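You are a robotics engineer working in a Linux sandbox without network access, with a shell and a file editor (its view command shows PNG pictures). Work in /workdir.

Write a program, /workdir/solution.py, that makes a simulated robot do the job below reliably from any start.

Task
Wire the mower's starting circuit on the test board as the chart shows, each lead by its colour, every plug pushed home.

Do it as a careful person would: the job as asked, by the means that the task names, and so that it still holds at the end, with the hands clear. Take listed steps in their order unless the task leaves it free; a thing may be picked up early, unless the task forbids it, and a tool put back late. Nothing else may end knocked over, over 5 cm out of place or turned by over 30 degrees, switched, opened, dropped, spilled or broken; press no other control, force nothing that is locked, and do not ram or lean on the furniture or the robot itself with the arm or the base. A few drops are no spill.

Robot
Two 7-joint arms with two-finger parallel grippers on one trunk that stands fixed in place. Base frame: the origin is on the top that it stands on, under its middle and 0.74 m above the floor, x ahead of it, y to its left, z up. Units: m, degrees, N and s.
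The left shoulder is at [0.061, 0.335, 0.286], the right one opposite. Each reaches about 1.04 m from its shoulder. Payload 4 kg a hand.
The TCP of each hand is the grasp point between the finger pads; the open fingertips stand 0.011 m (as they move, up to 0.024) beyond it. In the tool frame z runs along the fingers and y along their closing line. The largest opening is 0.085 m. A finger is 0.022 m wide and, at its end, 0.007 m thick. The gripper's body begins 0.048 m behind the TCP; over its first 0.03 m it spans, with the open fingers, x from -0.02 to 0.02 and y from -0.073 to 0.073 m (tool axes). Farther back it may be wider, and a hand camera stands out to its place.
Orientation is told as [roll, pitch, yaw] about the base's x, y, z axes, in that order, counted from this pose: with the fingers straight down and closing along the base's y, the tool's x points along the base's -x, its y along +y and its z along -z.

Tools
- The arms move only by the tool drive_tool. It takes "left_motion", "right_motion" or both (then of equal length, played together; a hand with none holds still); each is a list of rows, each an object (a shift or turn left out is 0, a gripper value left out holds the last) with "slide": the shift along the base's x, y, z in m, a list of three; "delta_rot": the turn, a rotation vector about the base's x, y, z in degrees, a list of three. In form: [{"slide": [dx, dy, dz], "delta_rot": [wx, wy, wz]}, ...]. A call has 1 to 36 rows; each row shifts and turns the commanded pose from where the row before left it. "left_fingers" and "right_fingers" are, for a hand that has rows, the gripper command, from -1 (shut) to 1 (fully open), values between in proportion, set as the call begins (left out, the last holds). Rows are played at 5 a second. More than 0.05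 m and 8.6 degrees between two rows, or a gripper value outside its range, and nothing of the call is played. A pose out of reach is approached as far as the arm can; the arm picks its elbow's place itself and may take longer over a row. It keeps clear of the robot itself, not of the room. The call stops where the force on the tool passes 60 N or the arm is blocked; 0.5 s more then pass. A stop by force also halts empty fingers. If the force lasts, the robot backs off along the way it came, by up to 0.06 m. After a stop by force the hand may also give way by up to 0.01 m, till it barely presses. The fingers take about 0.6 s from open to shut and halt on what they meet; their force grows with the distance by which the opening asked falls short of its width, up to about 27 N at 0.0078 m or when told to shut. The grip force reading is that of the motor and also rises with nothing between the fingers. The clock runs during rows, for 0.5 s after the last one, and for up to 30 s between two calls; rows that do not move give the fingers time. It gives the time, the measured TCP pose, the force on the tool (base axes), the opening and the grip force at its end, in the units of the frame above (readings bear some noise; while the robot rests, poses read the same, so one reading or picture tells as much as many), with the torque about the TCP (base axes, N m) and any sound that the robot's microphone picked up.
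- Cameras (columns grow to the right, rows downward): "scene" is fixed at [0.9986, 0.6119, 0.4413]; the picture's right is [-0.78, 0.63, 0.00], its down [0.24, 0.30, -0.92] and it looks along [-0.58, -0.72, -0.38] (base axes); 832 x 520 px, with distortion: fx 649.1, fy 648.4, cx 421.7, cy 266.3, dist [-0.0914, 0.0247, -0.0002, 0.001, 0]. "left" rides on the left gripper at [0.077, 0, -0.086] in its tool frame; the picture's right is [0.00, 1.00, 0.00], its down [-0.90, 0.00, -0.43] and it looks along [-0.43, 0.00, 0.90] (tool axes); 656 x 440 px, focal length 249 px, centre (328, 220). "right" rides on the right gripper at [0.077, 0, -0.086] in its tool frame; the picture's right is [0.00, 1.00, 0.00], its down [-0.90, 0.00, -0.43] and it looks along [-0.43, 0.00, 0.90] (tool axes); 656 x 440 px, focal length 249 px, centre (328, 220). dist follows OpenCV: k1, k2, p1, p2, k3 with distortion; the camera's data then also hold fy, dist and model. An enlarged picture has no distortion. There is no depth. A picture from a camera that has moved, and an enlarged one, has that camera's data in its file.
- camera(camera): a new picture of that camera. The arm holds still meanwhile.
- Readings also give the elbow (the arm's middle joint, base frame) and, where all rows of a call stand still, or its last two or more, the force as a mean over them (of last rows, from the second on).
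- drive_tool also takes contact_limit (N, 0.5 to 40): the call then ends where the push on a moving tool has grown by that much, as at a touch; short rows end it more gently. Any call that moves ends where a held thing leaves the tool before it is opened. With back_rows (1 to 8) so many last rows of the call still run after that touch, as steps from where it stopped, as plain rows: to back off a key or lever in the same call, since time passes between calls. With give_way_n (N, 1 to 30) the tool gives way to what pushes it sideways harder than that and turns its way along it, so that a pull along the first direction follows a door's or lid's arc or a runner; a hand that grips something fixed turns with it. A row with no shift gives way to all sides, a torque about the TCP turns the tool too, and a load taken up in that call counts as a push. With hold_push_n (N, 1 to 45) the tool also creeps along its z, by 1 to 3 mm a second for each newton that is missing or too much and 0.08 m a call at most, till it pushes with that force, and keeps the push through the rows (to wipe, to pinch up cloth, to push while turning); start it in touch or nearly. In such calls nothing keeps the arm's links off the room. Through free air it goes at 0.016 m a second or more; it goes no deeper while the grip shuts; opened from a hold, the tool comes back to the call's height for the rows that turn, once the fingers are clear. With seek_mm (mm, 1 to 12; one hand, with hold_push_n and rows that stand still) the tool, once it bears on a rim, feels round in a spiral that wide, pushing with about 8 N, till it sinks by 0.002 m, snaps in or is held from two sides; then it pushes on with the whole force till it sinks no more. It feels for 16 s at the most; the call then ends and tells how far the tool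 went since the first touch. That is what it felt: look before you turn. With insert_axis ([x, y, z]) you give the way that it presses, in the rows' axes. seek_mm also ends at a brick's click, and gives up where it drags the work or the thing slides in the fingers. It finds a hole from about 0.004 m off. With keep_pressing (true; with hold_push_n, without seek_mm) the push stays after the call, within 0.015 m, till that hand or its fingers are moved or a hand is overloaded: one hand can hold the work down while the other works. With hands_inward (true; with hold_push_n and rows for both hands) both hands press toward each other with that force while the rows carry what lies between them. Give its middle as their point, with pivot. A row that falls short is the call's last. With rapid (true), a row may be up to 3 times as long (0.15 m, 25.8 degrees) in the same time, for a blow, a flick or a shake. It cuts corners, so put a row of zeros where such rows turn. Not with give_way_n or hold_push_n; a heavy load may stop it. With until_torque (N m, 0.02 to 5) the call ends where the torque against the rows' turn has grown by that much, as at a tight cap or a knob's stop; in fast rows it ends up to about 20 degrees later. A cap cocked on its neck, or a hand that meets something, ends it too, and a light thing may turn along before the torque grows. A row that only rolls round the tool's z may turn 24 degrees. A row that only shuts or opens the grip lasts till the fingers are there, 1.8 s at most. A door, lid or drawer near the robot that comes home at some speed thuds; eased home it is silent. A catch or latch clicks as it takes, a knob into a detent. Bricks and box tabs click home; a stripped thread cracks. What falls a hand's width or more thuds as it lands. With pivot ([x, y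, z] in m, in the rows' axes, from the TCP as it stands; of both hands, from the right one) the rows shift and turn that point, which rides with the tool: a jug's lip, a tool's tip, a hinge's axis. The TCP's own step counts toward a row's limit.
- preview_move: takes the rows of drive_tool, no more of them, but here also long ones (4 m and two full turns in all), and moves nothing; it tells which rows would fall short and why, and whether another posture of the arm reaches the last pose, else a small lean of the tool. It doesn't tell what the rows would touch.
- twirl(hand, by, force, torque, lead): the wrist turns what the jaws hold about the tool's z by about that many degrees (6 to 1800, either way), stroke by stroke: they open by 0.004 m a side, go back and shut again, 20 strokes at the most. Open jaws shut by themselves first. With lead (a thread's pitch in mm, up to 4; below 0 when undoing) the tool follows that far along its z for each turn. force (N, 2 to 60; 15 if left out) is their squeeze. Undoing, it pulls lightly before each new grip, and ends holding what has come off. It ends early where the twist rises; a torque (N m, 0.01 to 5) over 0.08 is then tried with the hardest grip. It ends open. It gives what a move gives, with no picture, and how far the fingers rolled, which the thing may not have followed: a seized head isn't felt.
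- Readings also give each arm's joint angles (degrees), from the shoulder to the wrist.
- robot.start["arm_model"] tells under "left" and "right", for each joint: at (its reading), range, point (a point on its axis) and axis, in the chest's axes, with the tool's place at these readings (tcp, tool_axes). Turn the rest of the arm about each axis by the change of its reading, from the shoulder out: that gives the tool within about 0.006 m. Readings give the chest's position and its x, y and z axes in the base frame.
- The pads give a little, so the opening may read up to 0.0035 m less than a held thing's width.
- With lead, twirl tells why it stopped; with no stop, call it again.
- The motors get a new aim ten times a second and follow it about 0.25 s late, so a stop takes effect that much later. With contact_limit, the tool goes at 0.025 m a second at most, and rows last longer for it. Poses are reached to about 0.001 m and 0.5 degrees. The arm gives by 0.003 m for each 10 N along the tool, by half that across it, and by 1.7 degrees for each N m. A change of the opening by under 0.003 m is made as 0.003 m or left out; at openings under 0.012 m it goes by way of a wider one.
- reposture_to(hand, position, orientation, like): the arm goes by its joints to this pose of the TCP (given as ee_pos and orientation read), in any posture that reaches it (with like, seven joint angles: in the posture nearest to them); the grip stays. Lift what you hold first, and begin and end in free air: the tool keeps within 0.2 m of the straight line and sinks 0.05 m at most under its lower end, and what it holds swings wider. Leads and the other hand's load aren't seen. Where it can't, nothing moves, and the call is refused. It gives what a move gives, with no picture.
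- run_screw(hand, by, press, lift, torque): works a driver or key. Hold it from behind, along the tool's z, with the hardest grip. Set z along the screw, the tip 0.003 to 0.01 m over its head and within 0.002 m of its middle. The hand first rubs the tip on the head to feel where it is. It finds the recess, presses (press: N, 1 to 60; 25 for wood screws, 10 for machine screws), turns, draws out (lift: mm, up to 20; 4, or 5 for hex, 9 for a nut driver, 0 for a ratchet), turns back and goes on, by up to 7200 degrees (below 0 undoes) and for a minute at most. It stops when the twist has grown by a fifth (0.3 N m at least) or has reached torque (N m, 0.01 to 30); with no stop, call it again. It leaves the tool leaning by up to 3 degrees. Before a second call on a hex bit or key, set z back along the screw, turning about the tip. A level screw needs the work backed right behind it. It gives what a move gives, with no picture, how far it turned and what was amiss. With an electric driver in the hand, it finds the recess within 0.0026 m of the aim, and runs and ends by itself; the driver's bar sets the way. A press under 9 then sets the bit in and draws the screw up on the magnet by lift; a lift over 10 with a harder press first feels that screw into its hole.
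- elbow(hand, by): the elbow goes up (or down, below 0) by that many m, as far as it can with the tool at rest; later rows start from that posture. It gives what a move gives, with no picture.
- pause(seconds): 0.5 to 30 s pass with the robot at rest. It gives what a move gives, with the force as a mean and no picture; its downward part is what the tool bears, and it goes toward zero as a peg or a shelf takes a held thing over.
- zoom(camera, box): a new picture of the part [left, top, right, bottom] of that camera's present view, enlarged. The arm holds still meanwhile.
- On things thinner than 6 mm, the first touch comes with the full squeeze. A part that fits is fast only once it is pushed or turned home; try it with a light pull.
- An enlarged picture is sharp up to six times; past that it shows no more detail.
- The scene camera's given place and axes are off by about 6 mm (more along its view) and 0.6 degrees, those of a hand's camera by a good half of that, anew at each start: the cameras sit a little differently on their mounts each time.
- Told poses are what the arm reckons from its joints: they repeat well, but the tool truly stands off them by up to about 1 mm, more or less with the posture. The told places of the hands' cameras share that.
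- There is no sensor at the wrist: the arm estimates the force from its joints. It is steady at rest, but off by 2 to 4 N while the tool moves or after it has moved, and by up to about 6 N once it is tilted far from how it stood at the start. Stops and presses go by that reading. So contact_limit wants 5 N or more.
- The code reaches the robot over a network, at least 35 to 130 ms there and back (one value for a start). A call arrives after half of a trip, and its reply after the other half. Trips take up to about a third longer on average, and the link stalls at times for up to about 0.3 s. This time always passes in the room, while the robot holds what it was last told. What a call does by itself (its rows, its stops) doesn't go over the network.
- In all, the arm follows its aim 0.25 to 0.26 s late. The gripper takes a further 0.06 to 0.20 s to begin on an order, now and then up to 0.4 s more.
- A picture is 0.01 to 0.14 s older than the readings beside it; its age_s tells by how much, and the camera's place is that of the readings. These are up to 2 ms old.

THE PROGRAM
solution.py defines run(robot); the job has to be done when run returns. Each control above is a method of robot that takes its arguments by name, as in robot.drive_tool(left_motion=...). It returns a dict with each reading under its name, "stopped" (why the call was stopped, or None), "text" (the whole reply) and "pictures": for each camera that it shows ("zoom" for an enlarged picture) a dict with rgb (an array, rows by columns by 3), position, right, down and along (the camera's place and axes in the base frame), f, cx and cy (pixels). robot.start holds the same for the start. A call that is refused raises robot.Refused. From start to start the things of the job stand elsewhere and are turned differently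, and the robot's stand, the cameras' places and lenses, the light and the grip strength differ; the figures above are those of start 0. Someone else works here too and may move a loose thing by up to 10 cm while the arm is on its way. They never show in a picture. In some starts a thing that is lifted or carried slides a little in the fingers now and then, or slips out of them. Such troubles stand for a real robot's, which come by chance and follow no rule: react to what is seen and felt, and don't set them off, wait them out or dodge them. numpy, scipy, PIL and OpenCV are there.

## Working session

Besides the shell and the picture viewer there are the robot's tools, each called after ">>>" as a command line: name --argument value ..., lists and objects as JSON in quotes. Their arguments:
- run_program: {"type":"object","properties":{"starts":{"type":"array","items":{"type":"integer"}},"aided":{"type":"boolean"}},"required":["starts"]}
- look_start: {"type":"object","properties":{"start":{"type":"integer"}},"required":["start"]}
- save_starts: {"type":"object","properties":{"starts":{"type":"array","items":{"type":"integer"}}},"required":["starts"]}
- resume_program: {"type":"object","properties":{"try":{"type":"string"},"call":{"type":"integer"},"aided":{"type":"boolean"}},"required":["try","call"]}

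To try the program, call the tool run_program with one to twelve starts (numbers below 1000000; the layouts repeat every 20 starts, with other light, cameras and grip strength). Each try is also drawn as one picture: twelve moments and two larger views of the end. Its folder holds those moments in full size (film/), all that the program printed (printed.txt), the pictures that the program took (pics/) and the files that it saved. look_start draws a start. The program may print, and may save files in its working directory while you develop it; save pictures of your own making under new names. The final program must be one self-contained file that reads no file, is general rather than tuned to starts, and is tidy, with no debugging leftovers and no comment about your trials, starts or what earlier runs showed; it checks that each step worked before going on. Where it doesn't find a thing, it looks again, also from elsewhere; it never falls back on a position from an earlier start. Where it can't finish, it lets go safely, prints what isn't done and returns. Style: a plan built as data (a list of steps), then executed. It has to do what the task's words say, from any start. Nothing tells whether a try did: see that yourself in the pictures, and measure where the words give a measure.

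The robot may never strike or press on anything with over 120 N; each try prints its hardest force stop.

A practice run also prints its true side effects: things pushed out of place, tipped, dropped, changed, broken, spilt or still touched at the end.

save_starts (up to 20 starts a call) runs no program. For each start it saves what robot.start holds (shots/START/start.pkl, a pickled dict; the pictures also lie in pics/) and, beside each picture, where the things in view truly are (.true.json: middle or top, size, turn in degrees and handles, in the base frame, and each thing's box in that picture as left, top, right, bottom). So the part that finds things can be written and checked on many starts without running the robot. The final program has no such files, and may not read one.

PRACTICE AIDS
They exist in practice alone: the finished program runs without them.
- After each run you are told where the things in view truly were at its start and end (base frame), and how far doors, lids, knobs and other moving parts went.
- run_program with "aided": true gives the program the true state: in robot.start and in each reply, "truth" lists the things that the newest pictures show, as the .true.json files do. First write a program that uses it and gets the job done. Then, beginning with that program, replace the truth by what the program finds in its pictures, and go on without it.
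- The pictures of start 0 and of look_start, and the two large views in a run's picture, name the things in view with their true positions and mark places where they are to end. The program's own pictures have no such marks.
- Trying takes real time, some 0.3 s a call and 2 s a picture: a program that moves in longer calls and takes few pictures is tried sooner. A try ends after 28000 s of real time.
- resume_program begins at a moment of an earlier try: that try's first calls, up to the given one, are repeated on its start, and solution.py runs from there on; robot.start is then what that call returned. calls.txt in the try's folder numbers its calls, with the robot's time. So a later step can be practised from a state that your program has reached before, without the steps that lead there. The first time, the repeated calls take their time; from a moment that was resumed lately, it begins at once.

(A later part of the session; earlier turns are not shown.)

```bash
cd /workdir; cat src/e_plan.py
```

```text
# ---------------------------------------------------------------------------------------------
# Planning how to handle a plug. A state is eight numbers: the held plug's middle, its yaw, its
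# pitch (pin down) and the grip: the hand's lean over the cord; its roll, which is 0 with the camera
# toward the pin and pi with the camera toward the cord; and how far it is set back from the pin.
# A way is a row of states.
# ---------------------------------------------------------------------------------------------

UPRIGHT_GRIPS = np.r_[grid([41, 48], [0], [0]), grid([15, 23, 30, 37], [180], [0]),  # these reach a socket
                      [(15, 180, 7), (23, 180, 4.5), (30, 180, 3.5)]] * [DEG, DEG, 0.001]
LYING_GRIPS = np.r_[UPRIGHT_GRIPS, DEG * grid([-25, 0, 25], [0], [0]), DEG * grid([-40, -20, 0], [180], [0])]
PRESSING_GRIPS = DEG * np.r_[grid([20, 30, 45, 60], [180], [0]), grid([45, 60], [0], [0])]
PROUD = 0.007  # how high a plug stands in its socket before it is pushed home
HOVER = 0.012  # the pin's height over a socket while the camera lines it up
GRIPPED = 3  # a move's first states lead up to the plug; at this one it is gripped, at the next one lifted
Move = namedtuple("Move", "cost hand states joints")
NO_MOVE = Move(np.inf, None, None, None)


def plug_frames(states):
    return spin(2, states[..., 3]) @ spin(1, states[..., 4])


def tool_poses(states):
    """The tool's positions and rotations. The pads' lowest corners reach just past the plug's axis."""
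    frame, lean = plug_frames(states), states[..., 5]
    rotation = frame @ spin(1, -lean) @ DOWNWARD @ spin(2, states[..., 6])
    ahead = np.sign(lean) * (0.009 - PAD_HALF * np.cos(lean)) - states[..., 7]
    height = PAD_HALF * np.abs(np.sin(lean)) + 0.001 - PLUG_RADIUS
    tip = states[..., :3] + ahead[..., None] * frame[..., 0] + height[..., None] * frame[..., 2]
    return tip - rotation @ FINGERTIP, rotation


def state_of(plug):
    return np.r_[plug.middle, bearing(plug.axis), -np.arcsin(plug.axis[2]), 0, 0, 0]


def upright(hole):
    return np.r_[hole + UP * PLUG_FACE, 0, np.pi / 2, 0, 0, 0]


def stands_up(state):
    return state[4] > 60 * DEG


def moved(states, by):
    return states + np.concatenate([by, np.zeros(np.shape(by)[:-1] + (5,))], -1)


def raised(states, height):
    return moved(states, height * UP)


def tail(states):
    """Where the cord can begin to bend."""
    return states[..., :3] - 0.05 * plug_frames(states)[..., 0]


def carry(starts, ends, hanging):
    """Ways from each start to each end, turning either way where the turn is wide. They pass at several heights;
    with hanging, up over the lead's own middle, so high that it hangs free and then comes to lie behind the plug.
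    Gives the ways and, for each, which start and end it joins."""
    rises = [0.0] if hanging else [0.01, 0.04, 0.1]
    pairs = grid(np.arange(len(starts)), np.arange(len(ends)), np.arange(len(rises)), [0, 1])
    first, last = starts[pairs[:, 0]], ends[pairs[:, 1]].copy()
    turn = wrap(last[:, 3] - first[:, 3])
    turn -= 2 * np.pi * np.sign(turn) * pairs[:, 3]
    last[:, 3] = first[:, 3] + turn
    t = np.linspace(0, 1, 10 if hanging else 8)
    ways = first[:, None] + t[:, None] * (last - first)[:, None]
    if hanging:
        share = np.array([0, 0, 0, 0.1, 0.5, 0.9, 1, 1, 1, 1])
        behind = sum(np.array(backs)[:, None] * plug_frames(states[:, None])[..., :2, 0] for states, backs in (
            (first, [0, 0.06, 0.1, 0.1, 0.05, 0, 0, 0, 0, 0]), (last, [0, 0, 0, 0, 0.07, 0.14, 0.14, 0.1, 0.04, 0])))
        ways[:, 1:-1, 2] = [0.2, 0.32, 0.44, 0.48, 0.44, 0.32, 0.22, 0.12]
    else:
        share, behind = np.clip(1.3 * t - 0.15, 0, 1), 0
        level = np.maximum(first[:, 2], last[:, 2]) + np.take(rises, pairs[:, 2])
        ways[:, 1:-1, 2] = level[:, None]
        ways[:, 1, 2] = np.minimum(level, first[:, 2] + 0.09)
        ways[:, -2, 2] = np.where(last[:, 2] > first[:, 2], (level + last[:, 2]) / 2, level)
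    ways[..., :2] = first[:, None, :2] + share[:, None] * (last - first)[:, None, :2] - behind
    kept = (pairs[:, 3] == 0) | ((np.abs(turn) > np.pi) & (np.abs(turn) < 240 * DEG))
    return ways[kept], pairs[kept, 0], pairs[kept, 1]


def best_move(moves):
    return min([NO_MOVE, *moves], key=lambda move: move.cost)


class Planner:
    """Plans the moves of one plug of a lead, given the state of its other plug, if that is known.
    whim is how much chance has a say, so that a move that failed isn't simply made again."""

    def __init__(self, rig, table, colour, length, partner, whim):
        self.rig, self.room, self.table, self.colour = rig, rig.room, table, colour
        self.length, self.partner, self.whim = length, partner, whim
        self.anchored = partner is not None and stands_up(partner)

    def chance(self, count):
        return self.rig.random.uniform(0, self.whim, count)

    def shortfall(self, states):
        """By how much the cord is too short to reach to these states without pulling."""
        if self.partner is None:
            return np.full(states.shape[:-1], -1.0)
        return np.linalg.norm(tail(states) - tail(self.partner), axis=-1) + 0.11 - self.length

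    def trailing(self, state):
        """Where a plug that lies in this state may be expected once its partner is in its socket."""
        away = (state - self.partner)[:3] * [1, 1, 0]
        reach = np.sqrt((self.length - 0.085) ** 2 - (self.partner[2] + 0.04) ** 2) - 0.03
        middle = self.partner[:2] + unit(away)[:2] * min(np.linalg.norm(away), reach)
        return np.r_[middle, PLUG_RADIUS, bearing(2 * unit(away) + heading(state[3])), 0, 0, 0, 0]

    def rate(self, hand, ways, cost=0.0, start=None):
        """The ways' costs with the hand's, the arm's and the cord's share, and the joint angles along them."""
        shortfall = self.shortfall(ways).max(1)
        cost = cost + (2 * crowding(0.02 - shortfall, 0.05) if self.anchored else 8 * np.maximum(shortfall, 0))
        position, rotation = tool_poses(ways)
        feasible = np.isfinite(cost)
        nearness = self.room.hand_cost(hand, position[feasible], rotation[feasible], hand_balls(OPEN))
        cost[feasible] += nearness.max(1) + nearness.mean(1)
        return self.rig.rate(hand, position, rotation, cost, start, 0.03)

    def pick(self, hand, ways, costs):
        """The best of these ways, which have these costs so far, as a move."""
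        costs, joints = self.rate(hand, ways, costs, self.rig.joints(hand))
        return Move(costs.min(), hand, ways[costs.argmin()], joints[costs.argmin()])

    def approach(self, states):
        """Ways up to a plug: to one that stands, along the fingers; to one that lies, by two places that give
        the camera a clear sight of it, then over it and down."""
        if stands_up(states[0]):
            back = np.array([0.06, 0.055, 0.03, 0])[:, None] * tool_poses(states)[1][:, None, :, 2]
            return moved(states[:, None], np.outer([0.06, 0.01, 0, 0], UP) - back)
        aside = heading(states[:, 3] + np.pi / 2)
        aside *= 0.035 * np.sign((aside[:, :2] * (states[:, :2] - self.room.board[:2])).sum(1))[:, None]
        over = moved(states, 0.065 * UP - 0.0175 * (1 + np.cos(states[:, 6:7])) * heading(states[:, 3]))
        return np.stack([moved(over, aside), over, raised(states, 0.04), states], 1)

    def carry_cost(self, ways):
        """The cost of twisting the cord, of passing close over the board and of dragging a loose plug up to it."""
        inner, last = ways[:, 1:-1], ways[:, -1]
        ends = inner[..., None, :3] + np.outer([0, PLUG_TIP], [1, 0, 0]) @ transposed(plug_frames(inner))
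        clearance = (self.room.low_things(ends) - [PLUG_RADIUS, 0.002]).min((1, 2))
        lifted = (ways[..., 2].max(1) - last[:, 2]) * (stands_up(last.T) & (not self.anchored))
        return 0.15 * (last[:, 3] - ways[:, 0, 3]) ** 2 + 2 * crowding(clearance - 0.005, 0.03 if self.anchored else 0.02) + 20 * lifted

    def grips(self, hand, state, grips, count, seating=False):
        """The best few states of the hand at the plug in this state, their own costs and their whole costs.
        With seating, the hand brings the plug there; else it comes to take it."""
        turns = np.arange(24) * 15 * DEG if stands_up(state) else span(14 * DEG, 7 * DEG)
        turn = np.tile(turns, len(grips))
        states = np.c_[state[:5] + np.outer(turn, np.eye(5)[3]), np.repeat(grips, len(turns), 0)]
        costs = self.chance(len(states)) + 0.6 * (states[:, 7] > 0)
        if not stands_up(state):
            costs += 8 * turn ** 2 + 0.3 * np.abs(states[:, 5])
        elif self.partner is not None:  # the cord should leave away from the hand
            costs += 0.8 * np.maximum(np.cos(turn - bearing(self.partner[:3] - state[:3])) + 0.2, 0) ** 2
        ways = np.stack([raised(states, 0.05), states], 1) if seating else self.approach(states)
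        totals = self.rate(hand, ways, costs)[0]
        best = cheapest(totals, count)
        return states[best], costs[best], totals[best]

    def seats(self, hand, socket, grip, count):
        return self.grips(hand, raised(upright(self.room.socket(socket)), PROUD), [grip], count, seating=True)

    def best_way(self, hand, starts, ends, drop, cost=0.0, hanging=False):
        """The best move that takes the plug at one of the starts and brings it down by drop to one of the ends."""
        (starts, start_costs), (ends, end_costs) = starts[:2], ends[:2]
        if not len(starts) or not len(ends):
            return NO_MOVE
        ways, first, last = carry(raised(starts, 0.04), raised(ends, drop), hanging)
        costs = cost + start_costs[first] + end_costs[last] + self.carry_cost(ways)
        ways = np.concatenate([self.approach(starts[first]), ways, raised(ways[:, -1:], -drop)], 1)
        return self.pick(hand, ways, costs)

    def to_socket(self, state, socket):
        """The best move of the plug from this state straight into the socket."""
        moves, drop = [], PLUG_TIP - PLUG_FACE - PROUD + HOVER + 0.015 * self.anchored
        for hand in HANDS:
            for grip in UPRIGHT_GRIPS:
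                starts = self.grips(hand, state, [grip], 2)
                if len(starts[0]):
                    cost = 3 * (grip[0] - 30 * DEG) ** 2  # a level hand pushes poorly
                    moves.append(self.best_way(hand, starts, self.seats(hand, socket, grip, 10), drop, cost))
        return best_move(moves)

    def to_standing(self, socket, height=2 * PROUD, turn=0.0):
        """The best move of an empty hand up to the plug in this socket, that high on it, and round it by turn."""
        moves = []
        for hand in HANDS:
            states, costs, _ = self.grips(hand, raised(upright(self.room.socket(socket)), height), PRESSING_GRIPS, 30)
            if len(states):
                ways = np.concatenate([self.approach(states), states[:, None] + turn * np.eye(8)[3]], 1)
                reach = np.linalg.norm(states[0, :3] - self.rig.arms[hand].shoulder)
                costs += 2 * (states[:, 5] - 55 * DEG) ** 2 + 10 * max(reach - 0.7, 0)  # a stretched arm pushes weakly
                moves.append(self.pick(hand, ways, costs))
        return best_move(moves)

    def ease(self, state, socket):
        """A quick guess at the cost of the best move from this state straight into the socket."""
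        costs = [np.inf]
        for hand in HANDS:
            for grip in UPRIGHT_GRIPS:
                start, end = self.grips(hand, state, [grip], 1)[2], self.seats(hand, socket, grip, 1)[2]
                costs += list(start + end) if len(start) and len(end) else []
        return min(costs)

    def onward(self, spots, socket):
        """For each spot, the cost of going on from there into the socket, also if the plug turns a little."""
        costs = np.full(len(spots), np.inf)
        for hand in HANDS:
            for grip in UPRIGHT_GRIPS:
                seat = self.seats(hand, socket, grip, 1)[2]
                if len(seat):
                    gripped = np.c_[spots[:, :5], np.tile(grip, (len(spots), 1))][:, None]
                    gripped = gripped + np.outer([-12 * DEG, 0, 12 * DEG], np.eye(8)[3])
                    costs = np.minimum(costs, self.rate(hand, gripped)[0] + seat)
        return costs

    def bare_spots(self, yaws):
        """States of the plug on bare table, with these yaws."""
        places = placed(self.room.board, grid(span(0.2, 0.02), span(0.6, 0.02), [PLUG_RADIUS]))
        places = places[self.table.free_round(places, self.colour) > 0.02]
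        return np.c_[np.repeat(places, len(yaws), 0), np.tile(grid(yaws, [0], [0], [0], [0]), (len(places), 1))]

    def room_along(self, spots, distances):
        """How far the table is bare round the plug's line, at these distances ahead of it."""
        points = spots[:, None, :3] + np.array(distances)[:, None] * heading(spots[:, 3:4])
        return self.table.free_round(points, self.colour).min(1)

    def to_spot(self, state, socket, handles=()):
        """The best move of the plug to a spot, with its cord at ease, from where it can go into the socket.
        Handles are states of pieces of its cord; if there are any, it is towed by one of them."""
        spots = self.bare_spots(span(45 * DEG, 15 * DEG))
        costs = 2 * spots[:, 3] ** 2 + 2 * np.linalg.norm(spots[:, :3] - state[:3], axis=1)
        spots[:, 3] += bearing(spots[:, :3] - (state if self.partner is None else self.partner)[:3])
        costs += 2 * crowding(self.room_along(spots, [-0.04, -0.015, 0.015]) - 0.012, 0.035)
        shortfall = self.shortfall(spots)
        costs += 10 * np.abs(shortfall + 0.02)
        if self.anchored:
            costs += crowding(0.005 - shortfall, 0.01)
        else:  # a loose lead swings round with its plug, and mustn't swing off the table
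            costs += 15 * crowding(self.table.inland(spots[:, :3]) - 0.04, 0.08)
        best = cheapest(costs, 1000)
        spots, costs = spots[best], costs[best] + self.onward(spots[best], socket)
        if not handles:
            return self.lay(state, spots, costs)
        moves, turns = [], plug_frames(spots) @ plug_frames(state).T
        for handle in handles:
            ends = spots + np.c_[turns @ (handle - state)[:3], np.tile((handle - state)[3:], (len(spots), 1))]
            moves.append(self.lay(handle, ends, costs + wrap(spots[:, 3] - state[3]) ** 2 + 20 * np.linalg.norm((handle - state)[:3])))
        return best_move(moves)

    def lay_out(self, state, sockets):
        """The best move that lifts the whole lead by this plug and lays it out on bare table."""
        spots = self.bare_spots(np.arange(24) * 15 * DEG)
        costs = 6 * crowding(self.room_along(spots, np.linspace(-0.24, 0.03, 10)) - 0.01, 0.07)
        best = cheapest(costs, 1500)
        spots, costs, onward = spots[best], costs[best], 8
        far_ends = spots[:, :3] - 0.18 * heading(spots[:, 3])
        for socket in sockets:
            distance = np.linalg.norm(far_ends - self.room.socket(socket), axis=1)
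            onward = np.minimum(onward, 0.5 * self.onward(spots, socket) + 20 * np.maximum(distance - 0.22, 0))
        return self.lay(state, spots, costs + onward, hanging=True)

    def lay(self, state, spots, costs, hanging=False):
        """The best move of the plug from this state to one of the spots, which have these costs."""
        best, left, moves = [], costs + self.chance(len(costs)), []
        while len(best) < 40 and np.isfinite(left).any():  # the cheapest spots that differ from one another
            best.append(left.argmin())
            change = spots - spots[best[-1]]
            left[(np.linalg.norm(change[:, :2], axis=1) < 0.03) & (np.abs(wrap(change[:, 3])) < 25 * DEG)] = np.inf
        for hand in HANDS if best else ():
            starts = self.grips(hand, state, UPRIGHT_GRIPS if stands_up(state) else LYING_GRIPS, 8)
            for start, cost in zip(*starts[:2]):
                ends = np.c_[spots[best, :5], np.tile(start[5:], (len(best), 1))]
                few = cheapest(self.rate(hand, ends[:, None], costs[best])[0], 8)
                moves.append(self.best_way(hand, (start[None], cost[None]), (ends[few], costs[best][few]), 0.04, 0, hanging))
        return best_move(moves)
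```

```bash
cd /workdir; cat src/f_job.py src/g_run.py src/z_dev.py
```

```text
# ---------------------------------------------------------------------------------------------
# The job
# ---------------------------------------------------------------------------------------------

AREAS = [  # where plugs are sought, as corners in the board's frame: left, right, middle, far left, far right
    ((-0.2, 0.17), (0.25, 0.52)), ((-0.2, -0.52), (0.25, -0.17)), ((-0.2, -0.2), (0.25, 0.2)),
    ((-0.2, 0.5), (0.25, 0.74)), ((-0.2, -0.74), (0.25, -0.5))]
SURE = 0.62  # the least score of a plug in an enlarged picture
CORD_ROOM = 0.068  # how far a cord has to keep from the axis of an arm's column


def distinct(plugs, least):
    """Of the plugs with at least this score, the best one at each place, the surest first."""
    kept = []
    for plug in sorted(plugs, key=lambda plug: -plug.score):
        if plug.score > least and all(np.linalg.norm(plug.middle - better.middle) > 0.01 for better in kept):
            kept.append(plug)
    return kept


class Job:
    """The steps of the job and what they have found out."""

    def __init__(self, robot):
        self.rig = Rig(robot)
        self.room = self.rig.room
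        self.stations = []  # what the hands' cameras saw of the labels
        self.wiring = {}  # colour: its two sockets
        self.table = None
        self.sightings = {colour: [] for colour in COLOURS}  # where each lead's loose plugs were last seen
        self.failures = dict.fromkeys(COLOURS, 0)
        self.layouts = Counter()  # how often each lead has been laid out anew
        self.outcomes = dict.fromkeys(SOCKETS, "gone")  # how each socket's plug stands: "home", "proud", "unsure" or "gone"
        self.blocked = set()  # the sockets where something has kept a plug from going home
        self.inspected = False  # whether nothing has been handled since the plugs were last looked at

    def raise_hands(self):
        for hand in HANDS:
            self.rig.shift(hand, UP * max(0.0, 0.34 - self.rig.pose(hand)[0][2]), step=0.03, opening=OPEN)

    def find_board(self):
        """Guesses from the scene camera where the board is and makes sure of it from above."""
        rig = self.rig
        for attempt in range(2):
            scene = View(rig.call("camera", camera="scene")["pictures"]["scene"])
            for _, guess in guess_board(scene):
                place = placed(guess, grid([-0.13, 0.13], [-0.25, 0.25], [0.05]))
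                try:
                    hand = rig.look_at(place, 0.42)
                except Trouble:
                    continue
                board, score = match_board(rig.picture(hand, place, 0.08), guess)
                note("board", guess, board, score)
                if score > 0.5:
                    self.room.board = board
                    return
            for hand in HANDS:
                rig.park(hand)
        raise Trouble("the board wasn't found")

    def study_chart(self):
        """Finds the chart behind the board and reads which sockets each lead joins."""
        rig, room, seen, rotations = self.rig, self.room, {}, []
        near = np.r_[placed(room.board, [-0.2, 0, 0])[:2], room.board[2]]
        for attempt in range(7):
            places = grid([-0.3, 0, 0.3], [0, 0.15, 0.3])
            if seen:
                unread = [place for name, place in CHART_TERMINALS.items() if name not in seen]
                places = np.r_[places * [0.6, 1], np.resize(unread or places, (27, 2)) + np.tile(span(0.02, 0.02), 9)[:, None]]
            facing = spin(2, near[2]) @ spin(1, 45 * DEG) @ UP
            hand = rig.look_at(placed(near, on_chart(*places.T)), 0.5, toward=facing, unlike=rotations[-2:] if attempt > 1 else [])
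            rotations.append(rig.pose(hand)[1])
            chart, score = find_chart(rig.picture(hand), near, (0.12, 0.25), 20 * DEG, 0.005)
            note("chart", near, chart, score)
            if score < 0.35 and not seen:
                continue
            near = chart if score > 0.35 else near
            view = rig.picture(hand, placed(near, on_chart(*grid([-0.21, 0.21], [0, 0.3]).T)), 0.02)
            near = find_chart(view, near, (0.018, 0.03), 4 * DEG, 0.002)[0]
            seen.update(read_chart(view, near))
            room.chart = near if seen else None
            wiring = {colour: [name for name in seen if seen[name] == colour] for colour in COLOURS}
            note(room.chart, len(seen))
            if all(len(sockets) == 2 for sockets in wiring.values()):
                self.wiring = wiring
                return
        raise Trouble("the chart couldn't be read")

    def calibrate_camera(self, hand):
        """Measures the sockets' labels from several sides, which gives the board's pose and the camera's mount."""
        rig, room, rotations = self.rig, self.room, []
        halves = [[name for name in SOCKETS if SOCKETS[name][1] * side > 0] for side in (1, -1)]
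        own = placed(room.board, [SOCKETS[name] for name in halves[HANDS.index(hand)]])
        for side in np.radians([0, 90, 180, 270, 45, 225, 315]):
            rig.look_at(own, 0.23, [hand], unit(heading(side) + 1.7 * UP), rotations[-2:])
            rotations.append(rig.pose(hand)[1])
            pictures = []
            for names in halves:
                labels = placed(room.board, label_edges(names)[0])
                if rig.lens_shows(hand, labels).mean() > 0.6:
                    view = rig.picture(hand, labels, 0.02)
                    board, score = match_near(view, room.board, names)
                    note("labels", hand, score, board - room.board)
                    if score > 0.5:
                        pictures.append((view, measure_labels(view, board)))
            if pictures:
                self.stations.append((hand, pictures))
            if sum(name == hand for name, _ in self.stations) >= 4:
                board, mounts, _ = calibrate(room.board, rig.mounts, self.stations)
                self.stations = [(name, [(view, measure_labels(view, board, 0.001)) for view, _ in pictures])
                                 for name, pictures in self.stations]
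                room.board, rig.mounts, miss = calibrate(board, mounts, self.stations)
                note("calibrated", room.board, rig.mounts, miss)
                if miss < 0.5:
                    return
        raise Trouble(f"the {hand} camera couldn't be calibrated")

    # ---- finding a lead ----

    def search(self, low, high, colours, toward=UP):
        """Looks at the table between two corners in the board's frame and gives the plugs there, by colour."""
        rig, room, spotted = self.rig, self.room, {colour: [] for colour in colours}
        place = placed(room.board, grid(*np.linspace(low, high, 4).T, [0.0]))
        hand = rig.look_at(place[room.tall_things(place, "left") > 0], 0.38, toward=toward)
        view = rig.picture(hand)
        steep = np.linalg.norm((self.table.points - view.eye)[..., :2], axis=-1) < 1.3 * view.eye[2]
        self.table.update(view, room.in_sight(view, hand, self.table.points) & steep)
        counts = np.ceil(np.subtract(high, low) / 0.25)
        size = np.subtract(high, low) / counts
        for corner in low + size * grid(*map(np.arange, counts)):
            points = raster(room.board, corner - 0.04, corner + size + 0.04, 0.001)
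            view = rig.picture(hand, points[::20, ::20].reshape(-1, 3), 0.015)
            allowed = np.zeros(points.shape[:2], bool)
            inner = points[35:-35, 35:-35]
            allowed[35:-35, 35:-35] = room.in_sight(view, hand, inner) & (inner[..., 2] < 0.02)
            for colour in colours:
                spotted[colour] += spot_plugs(view, colour, points, allowed, 4)
        return {colour: distinct([self.confirm(hand, colour, plug) for plug in distinct(plugs, 0.52)[:4]], SURE)
                for colour, plugs in spotted.items()}

    def confirm(self, hand, colour, plug):
        """The plug that was spotted, as an enlarged picture shows it."""
        view = self.rig.picture(hand, plug.middle, 0.05)
        spotted = spot_near(view, colour, self.room.board, plug.middle, 0.008, 1)[0]
        fitted = fit_plug([view], colour, spotted, spin(2, bearing(spotted.axis)), (0.002, 0.001, 0.0005, 0.08, 0.04))
        dev_found(self, colour, plug, spotted, fitted)
        return fitted._replace(score=spotted.score if fitted.score > 0.2 else 0.0)

    def survey_table(self):
        """Maps the table on both sides of the board and notes where the leads lie."""
        self.table = Table(self.room.board)
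        for low, high in AREAS[:2]:
            for colour, plugs in self.search(low, high, COLOURS).items():
                self.sightings[colour] = distinct(self.sightings[colour] + plugs, SURE)[:2]

    def locate(self, colour):
        """The lead's loose plugs, as far as they are found: sought where they were last seen and then all round."""
        anchors, areas, plugs = [self.room.socket(name) for name in self.seated(colour)], list(AREAS), []
        attempt = self.failures[colour]
        centres = anchors + [plug.middle for plug in self.sightings[colour]]
        if centres:
            centre = relative(self.room.board, np.array(centres))[:, :2].mean(0)
            areas = [area for area in areas if box_distance(centre, *area) < (0.25 if anchors else 1)]
            areas.sort(key=lambda area: box_distance(centre, *area))
        if self.sightings[colour]:
            seen = relative(self.room.board, np.array(centres[len(anchors):]))[:, :2].mean(0)
            areas.insert(0, (seen - 0.12, seen + 0.12))
        for low, high in areas:
            toward = unit(UP + 0.5 * min(attempt, 1) * heading(self.room.board[2] + 2.2 * (attempt - 1)))
            try:
                plugs = distinct(plugs + self.search(low, high, [colour], toward)[colour], SURE)
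            except Trouble:
                continue
            ends = anchors or [plug.middle for plug in plugs[:1]]
            plugs = [plug for plug in plugs if np.linalg.norm(plug.middle - ends[0]) < self.length(colour)]
            plugs = plugs[:2 - len(anchors)]
            if len(plugs + anchors) == 2:
                break
        if not plugs:
            raise Stuck("no loose plug of it was found")
        self.sightings[colour] = plugs
        return plugs

    # ---- wiring ----

    def seated(self, colour):
        return [name for name in self.wiring[colour] if name in self.room.plugged]

    def length(self, colour):
        return np.linalg.norm(np.subtract(*[SOCKETS[name] for name in self.wiring[colour]])) + LEAD_SPARE

    def planner(self, colour, partner):
        return Planner(self.rig, self.table, colour, self.length(colour), partner, min(0.6 * self.failures[colour], 2.5))

    def partner_of(self, colour, socket):
        """The state of the lead's plug in its other socket, if it is there."""
        return next((upright(self.room.socket(name)) for name in self.seated(colour) if name != socket), None)

    @contextmanager
    def grasp(self, move, colour):
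        """A hand's work on a plug, which ends with the plug set down and the hand clear, come what may."""
        if move.hand is None:
            raise Stuck("no way was found to handle its plug")
        note("move", move.hand, round(move.cost, 1), dev_state(move.states[GRIPPED]), dev_state(move.states[-1]))
        grasp, upset, self.inspected = Grasp(self.rig, move, colour), True, False
        try:
            yield grasp
            upset = False
        finally:
            grasp.let_go(upset)

    @contextmanager
    def handling(self, socket):
        """While a hand works on the plug in this socket, that plug doesn't count as being in its way."""
        self.room.plugged.discard(socket)
        try:
            yield
        finally:
            self.record(socket, self.outcomes[socket])

    def record(self, socket, outcome):
        self.outcomes[socket] = outcome
        (self.room.plugged.discard if outcome == "gone" else self.room.plugged.add)(socket)

    def doubt(self, socket):
        self.outcomes[socket] = self.outcomes[socket].replace("home", "unsure")

    def is_done(self, colour):
        return all(self.outcomes[name] == "home" for name in self.wiring[colour])

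    def wire(self, colour):
        """Puts both plugs of this lead home in their sockets. Where a plug stays out of reach, it lays the lead out anew."""
        stuck, measured = 0, []
        for _ in range(12):
            dev_checkpoint(self)
            try:
                if self.rig.sounds["pop"]:
                    self.inspect()
                if self.is_done(colour):
                    return
                known, measured = measured, []
                doubted = [name for name in self.wiring[colour] if self.outcomes[name] in ("proud", "unsure")]
                if doubted:
                    self.mend(colour, doubted[0])
                elif stuck >= 3:
                    self.lay_out(colour, known)
                    stuck = 0
                else:
                    stuck = 0 if self.advance(colour, known or self.locate(colour)) else stuck + 1
            except Askew as trouble:
                note("TROUBLE", trouble)
                measured = distinct([trouble.plug._replace(score=2)] + self.sightings[colour], 0)[:2 - len(self.seated(colour))]
            except Trouble as trouble:
                note("TROUBLE", trouble)
                self.failures[colour] += 1
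                stuck = stuck + 1.5 * isinstance(trouble, Stuck) if stuck < 3 else 1.5
                dev_failure(self)
        if not self.is_done(colour):
            raise Trouble("it took too many attempts")

    def tasks(self, colour, plugs):
        """What could be done next: a plug's state, its socket, its planner and the cost of what that leaves to do."""
        free = [name for name in self.wiring[colour] if name not in self.room.plugged]
        if len(free) == 1:
            return [(state_of(plugs[0]), free[0], self.planner(colour, self.partner_of(colour, free[0])), 0.0)]
        tasks = []
        for plug, mate in zip(plugs, plugs[::-1]):
            for socket, last in (free, free[::-1]):
                later = self.planner(colour, upright(self.room.socket(socket)))
                rest = later.trailing(state_of(mate))
                dragged = np.linalg.norm(rest[:3] - mate.middle)
                gap = box_distance(relative(self.room.board, rest[:3]), *BOARD_BOXES[0][:2])
                cost = min(later.ease(rest, last), 5) + 15 * dragged + 12 * crowding(max(gap - 0.02, 0), 0.05)
                planner = self.planner(colour, None if mate is plug else state_of(mate))
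                tasks.append((state_of(plug), socket, planner, cost + planner.chance(1)[0]))
        return sorted(tasks, key=lambda task: task[3])

    def advance(self, colour, plugs):
        """Puts one more plug of the lead into its socket, or lays it where that can be done. Tells which."""
        least, move, socket = np.inf, NO_MOVE, None
        tasks = self.tasks(colour, plugs)
< truncated lines 282-401 >
...points), np.inf) for gauge in gauges])
            sights = sights + seen
        found = (least > 0.25) & (sights >= 3)
        note("near", {c: (radius[row].min().round(3), int(row.sum()), points[row][0].round(3)) for c, row in zip(colours, found) if row.any()}, (sights >= 3).mean())
        return [colour for colour, row in zip(colours, found) if row.any()]

    def dress(self, hand):
        """Where a cord leans on this arm's column, swings it away by turning its plugs in their sockets."""
        room, foot = self.room, self.rig.arms[hand].shoulder * [1, 1, 0]
        colours = [colour for colour in COLOURS if colour != "black" and self.is_done(colour) and self.length(colour) > sum(
            np.linalg.norm(room.socket(name)[:2] - foot[:2]) - CORD_ROOM + 0.035 for name in self.wiring[colour])]
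        for attempt in range(3 * bool(colours and not self.inspected)):
            near = self.cords_near(foot, colours)
            if not near or self.rig.sounds["pop"]:
                return
            for colour in near:
                self.swing(colour, foot, attempt == 1)

    def swing(self, colour, foot, by_nearer):
        """Twists the lead by one of its plugs so that its cord swings away from this place."""
        room = self.room
        nearer, farther = sorted(self.wiring[colour], key=lambda name: np.linalg.norm(room.socket(name) - foot))
        side = np.cross(room.socket(farther) - room.socket(nearer), foot - room.socket(nearer))[2]
        for socket in (nearer, farther) if by_nearer else (farther, nearer):
            with self.handling(socket):
                move = self.planner(colour, self.partner_of(colour, socket)).to_standing(socket, 0.003, -25 * DEG * np.sign(side))
                note("swing", socket, move.cost)
                if move.cost < 5:
                    with self.grasp(move, colour) as grasp:
                        grasp.reach()
                        return grasp.twist(6)

    def inspect(self):
        """Looks at the plugs in the board from up to three sides, and doubts those that no picture shows in place.
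        After a pop that this doesn't account for, it doubts them all."""
        rig, room = self.rig, self.room
        if self.inspected and not rig.sounds["pop"]:
            return
        unseen, popped = {name: colour for colour in COLOURS for name in self.seated(colour)}, rig.sounds.pop("pop", 0)
        for side in np.radians([0, 40, -40]):
            homes = {name: Plug(0, room.socket(name) + UP * PLUG_FACE, -UP) for name in unseen}
            if homes:
                toward = unit(heading(room.board[2] + side) + 0.7 * UP)
                hand = rig.look_at(np.array([home.middle for home in homes.values()]), 0.33, toward=toward)
            for name, home in homes.items():
                view = rig.picture(hand, plug_ends(home), 0.02)
                plug = fit_plug([view], unseen[name], home, np.eye(3)[:, [2, 0, 1]], (0.003, 0.0007, 0.0007, 0.02, 0.02))
                dev_inspect(self, view, name, unseen[name], home, plug)
                if plug.score > max(0.38, find_socket(view, room.socket(name))[1] + 0.15):
                    del unseen[name]
        for name in room.plugged if popped and not unseen else unseen:
            self.doubt(name)
        self.inspected = True

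    def park(self):
        for hand in HANDS:
            self.rig.park(hand)

    def report(self):
        """Prints what isn't done."""
        undone = [colour for colour in COLOURS if not (self.wiring and self.is_done(colour))]
        for colour in undone:
            print(f"Not done: the {colour} lead isn't known to be home in both its sockets.")
        if not undone:
            print("All four leads are wired as the chart shows.")


# ---------------------------------------------------------------------------------------------
# The plan
# ---------------------------------------------------------------------------------------------

Step = namedtuple("Step", "what action arguments vital", defaults=((), False))
PREPARATION = [
    Step("raise the hands", Job.raise_hands),
    Step("find the board", Job.find_board, vital=True),
    Step("read the chart", Job.study_chart, vital=True),
    *[Step(f"calibrate the {hand} camera", Job.calibrate_camera, (hand,), True) for hand in HANDS],
    Step("survey the table", Job.survey_table, vital=True),
]
ROUND = [  # a step that finds its work done does nothing
    *[Step(f"wire the {colour} lead", Job.wire, (colour,)) for colour in COLOURS],
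    *[Step(f"keep the cords off the {hand} arm", Job.dress, (hand,)) for hand in HANDS],
    Step("inspect the plugs", Job.inspect),
]
PLAN = PREPARATION + 3 * ROUND
ENDING = [Step("park the hands", Job.park, vital=True), Step("report", Job.report)]


def perform(job, step):
    """Does the step, a vital one in up to three goes. Tells whether the plan can go on."""
    for _ in range(3 if step.vital else 1):
        try:
            step.action(job, *step.arguments)
            return True
        except Exception as error:
            print(f"Couldn't {step.what}: {error}")
    return not step.vital


def run(robot):
    job = Job(robot)
    for step in PLAN:
        if not perform(job, step):
            break
    for step in ENDING:
        perform(job, step)


# ======== development hooks ========
import pickle, os, time as _time, traceback
np.set_printoptions(precision=4, suppress=True, linewidth=250, legacy="1.25")
DEV_LIMIT = 8
DEV = {"calls": 0, "log": [], "time": 0.0, "tag": "", "truth": {}, "found": []}


def _fmt(x):
    if isinstance(x, (float, np.floating)):
        return f"{x:.4g}"
    return str(x)


def note(*a):
    with open("notes.txt", "a") as f:
        f.write(f"[{DEV['calls']} t{DEV['time']:.0f}] " + " ".join(_fmt(x) for x in a) + "\n")


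_call = Rig.call


def _logged(self, name, **arguments):
    DEV["calls"] += 1
    try:
        reply = _call(self, name, **arguments)
    except Trouble as e:
        note("REFUSED", name, str(e)[:300])
        raise
    DEV["time"] = reply.get("time", DEV["time"])
    hand = arguments.get("hand") or arguments.get("camera") or ("left" if "left_motion" in arguments else "right")
    if reply.get("pictures"):
        DEV["truth"] = reply.get("truth") or []
        import inspect
        tag = "/".join(f.function for f in inspect.stack()[1:4] if f.function not in ("picture", "<listcomp>"))
        pic = list(reply["pictures"].values())[0]
        entry = dict(call=DEV["calls"], tag=tag, hand=hand, picture=pic, truth=reply.get("truth"), board=self.room.board,
                     mount=self.mounts.get(hand), pose=self.pose(hand) if hand != "scene" else None,
                     opening=self.opening(hand) if hand != "scene" else None, extra=DEV["tag"])
        if hand != "scene":
            p, R = self.pose(hand); lens = self.lenses[hand]
            pic = {**pic, "position": p + R @ lens["position"], **{n: R @ lens[n] for n in ("right", "down", "along")}}
        entry["picture"] = {**pic, "rgb": cv2.imencode(".png", np.asarray(pic["rgb"]))[1]}
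        with open("log.pkl", "ab") as f:
            pickle.dump(entry, f)
    else:
        with open("moves.txt", "a") as f:
            like = np.round(np.array(arguments["like"]) - reply[hand + "_joint angles"]) if "like" in arguments else ""
            extra = {k: v for k, v in reply.items() if not k.startswith(("left_", "right_", "chest")) and k not in ("text", "pictures", "truth", "time", "stopped")}
            f.write(f"{DEV['calls']} t{DEV['time']} {name[:5]} {hand} {reply.get(hand+'_ee_pos')} {reply.get(hand+'_orientation')} F{reply.get(hand+'_ft_force')} op {reply.get(hand+'_opening')} {reply.get(hand+'_finger_force')} q{reply.get(hand+'_joint angles')} {like} {reply['stopped'] or ''} {extra or ''}\n")
    return reply


Rig.call = _logged


def checkpoint(job, name):
    robot, job.rig.robot = job.rig.robot, None
    stations, job.stations = job.stations, []
    with open(f"state_{DEV['calls']}.pkl", "wb") as f:
        pickle.dump((name, _plain(job)), f)
    job.rig.robot, job.stations = robot, stations


def _plain(job):
    rig = dict(job.rig.__dict__)
    rig["told"] = {k: v for k, v in rig["told"].items() if k != "pictures"}
    rig["arms"] = {h: a.__dict__ for h, a in rig["arms"].items()}
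    rig["room"] = rig["room"].__dict__
    d = {**{k: v for k, v in job.__dict__.items() if k not in ("rig", "room")}, "rig": rig}
    d["table"] = job.table and {**job.table.__dict__, "points": None}
    d["sightings"] = {c: [tuple(p) for p in v] for c, v in job.sightings.items()}
    return d


def revive(path, robot=None):
    name, d = pickle.load(open(path, "rb"))
    def make(cls, fields):
        o = cls.__new__(cls); o.__dict__.update(fields); return o
    rig = make(Rig, d["rig"])
    rig.arms = {h: make(Arm, a) for h, a in rig.arms.items()}
    rig.room, rig.robot = make(Room, rig.room), robot
    if not isinstance(rig.__dict__.get("sounds"), Counter): rig.sounds = Counter()
    d.setdefault("layouts", Counter())
    if "outcomes" not in d:
        d["outcomes"] = {n: "unsure" if n in d.get("doubted", ()) else "home" if n in rig.room.plugged else "gone" for n in SOCKETS}
    d.setdefault("inspected", False); d.setdefault("blocked", set())
    if d.get("table"):
        table = Table(d["table"]["board"]); table.__dict__.update({k: v for k, v in d["table"].items() if v is not None}); d["table"] = table
    d["sightings"] = {c: [Plug(*p) for p in v] for c, v in (d.get("sightings") or {}).items()} if isinstance(d.get("sightings"), dict) else {}
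    return name, make(Job, {**d, "rig": rig, "room": rig.room})


def run(robot):
    first = 0
    if robot.start["time"] < 1:
        job = Job(robot)
    else:
        path = open("/workdir/resume.txt").read().strip()
        first, job = revive(path, robot)
        DEV["base"] = sum(job.failures.values())
        DEV["calls"] = int(path.split("_")[-1][:-4])
        if os.path.exists("/workdir/exp.py"):
            try:
                exec(open("/workdir/exp.py").read(), {**globals(), "job": job, "rig": job.rig, "room": job.room})
            except Exception:
                print(traceback.format_exc()[-1200:])
            return
    for i, (what, step, arguments, vital) in enumerate(PLAN + ENDING):
        if i < first:
            continue
        DEV["step"] = i
        checkpoint(job, i)
        t, c = _time.time(), DEV["calls"]
        if i < 13 or i >= len(PLAN): note("==", what)
        try:
            step(job, *arguments)
        except Trouble as e:
            print("TROUBLE in", what, e); note("TROUBLE", e)
        except DevAbort:
            print("aborted in", what)
            break
        except Exception:
            print(traceback.format_exc()[-900:]); note(traceback.format_exc())
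            break
        if DEV["calls"] > c: note("took", round(_time.time() - t), "s real")
    print("plugged", len(job.room.plugged), "doubted", {k: v for k, v in job.outcomes.items() if v in ("proud", "unsure")}, "failures", list(job.failures.values()))


class DevAbort(BaseException):
    pass


def dev_failure(job):
    if sum(job.failures.values()) > DEV.get("base", 0) + DEV_LIMIT:
        raise DevAbort()


def dev_checkpoint(job):
    checkpoint(job, DEV["step"])


def true_plugs(truth, colour):
    out = []
    for t in truth or []:
        if t["name"] == colour + " plug":
            tilt = t.get("tilt", 0) * DEG
            out.append((np.array(t["centre"]), heading(np.array((t["yaw"] - 90) * DEG)) * np.sin(tilt) + UP * np.cos(tilt), t))
    return out


def dev_compare(grasp, what, plug):
    T = true_plugs(DEV["truth"], grasp.colour)
    centre = plug.middle + 0.004 * plug.axis
    extra = ""
    if T:
        c, u, t = min(T, key=lambda t: np.linalg.norm(t[0] - centre))
        y = grasp.rig.pose(grasp.hand)[1][:, 1]
        frame = np.c_[plug.axis, y, np.cross(plug.axis, y)]
        extra = f"err(along,y,w) {np.round((centre - c) @ frame * 1000, 1)} tilt {np.degrees(np.arccos(abs(plug.axis[2]))):.1f} true tilt {t.get('tilt')} yaw {t['yaw']} z {c[2]}"
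    note("  ", what, round(float(plug.score), 2), extra)


def dev_found(job, colour, plug, spotted, fitted):
    T = true_plugs(DEV["truth"], colour)
    err = min([np.linalg.norm(t[0] - fitted.middle - 0.004 * fitted.axis) for t in T], default=1)
    note("   found", colour, "TRUE" if err < 0.01 else "FALSE", round(float(plug.score), 2), round(float(spotted.score), 2), round(float(fitted.score), 2),
         np.round(relative(job.room.board, fitted.middle), 3).tolist(), round(float(bearing(fitted.axis)) / DEG), round(1000 * err, 1))


def dev_height(job, name, colour):
    home = job.room.socket(name) + UP * 0.011
    T = [t[0] - home for t in true_plugs(DEV["truth"], colour)]
    return np.round(1000 * min(T, key=np.linalg.norm)) if T else None


def dev_seated(job, grasp, socket):
    if socket and DEV["truth"]:
        job.rig.picture(grasp.hand)
        note("SEATED", socket, dev_height(job, socket, grasp.colour))


def dev_inspect(job, view, name, colour, home, plug):
    note("inspect", name, round(float(plug.score), 2), np.round(1000 * (plug.middle - home.middle), 1), "socket", round(float(find_socket(view, job.room.socket(name))[1]), 2),
         "true", dev_height(job, name, colour))


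def dev_state(s):
    return np.r_[np.round(s[:3], 3), np.round(s[3:7] / DEG), s[7]].tolist()


_gauge = Grasp.gauge


def _forced(self, hole):
    outcome = _gauge(self, hole)
    if os.path.exists("/workdir/force.txt") and not DEV.get("forced", {}).get(tuple(np.round(hole, 2))):
        DEV.setdefault("forced", {})[tuple(np.round(hole, 2))] = True
        return "proud"
    return outcome


Grasp.gauge = _forced


def dev_average(grasp, view, expected, plug):
    if False:
        views = [view] + [grasp.picture(expected, 0.01) for _ in range(2)]
        mean = copy.copy(view); mean.rgb = np.mean([v.rgb for v in views], 0)
        dev_compare(grasp, f"mean(noise {np.std(views[1].rgb - views[2].rgb):.1f})", fit_held(mean, grasp.colour, expected, grasp.rig.pose(grasp.hand)[1][:, 1]))


def dev_scan(grasp, hole):
    if os.path.exists("/workdir/scan.txt"):
        widths = []
        for h in (1.2, .2, -.8, -1.8, -2.8):
            widths.append(round(1000 * grasp.pinch(hole, h / 1000), 1))
            if widths[-1] > 10.5: break
        R = grasp.rig.pose(grasp.hand)[1]
        note("SCAN", grasp.hand, round(float(np.degrees(np.arcsin(-R[2, 2])))), round(float(np.sign(R[2, 0]))), widths)


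def dev_trace(views, path, shown):
    tiles = []
    for view in views:
        image = np.ascontiguousarray(view.rgb.clip(0, 255).astype(np.uint8)[..., ::-1])
        for pixel in view.project(path):
            cv2.circle(image, tuple(int(c) for c in pixel), 2, (0, 255, 0), -1)
        tiles.append(image)
    cv2.imwrite(f"trace_{DEV['calls']}.png", np.hstack(tiles))
    note("trace", np.round(10 * shown).astype(int).tolist(), "z", np.round(1000 * path[:, 2]).tolist())
```

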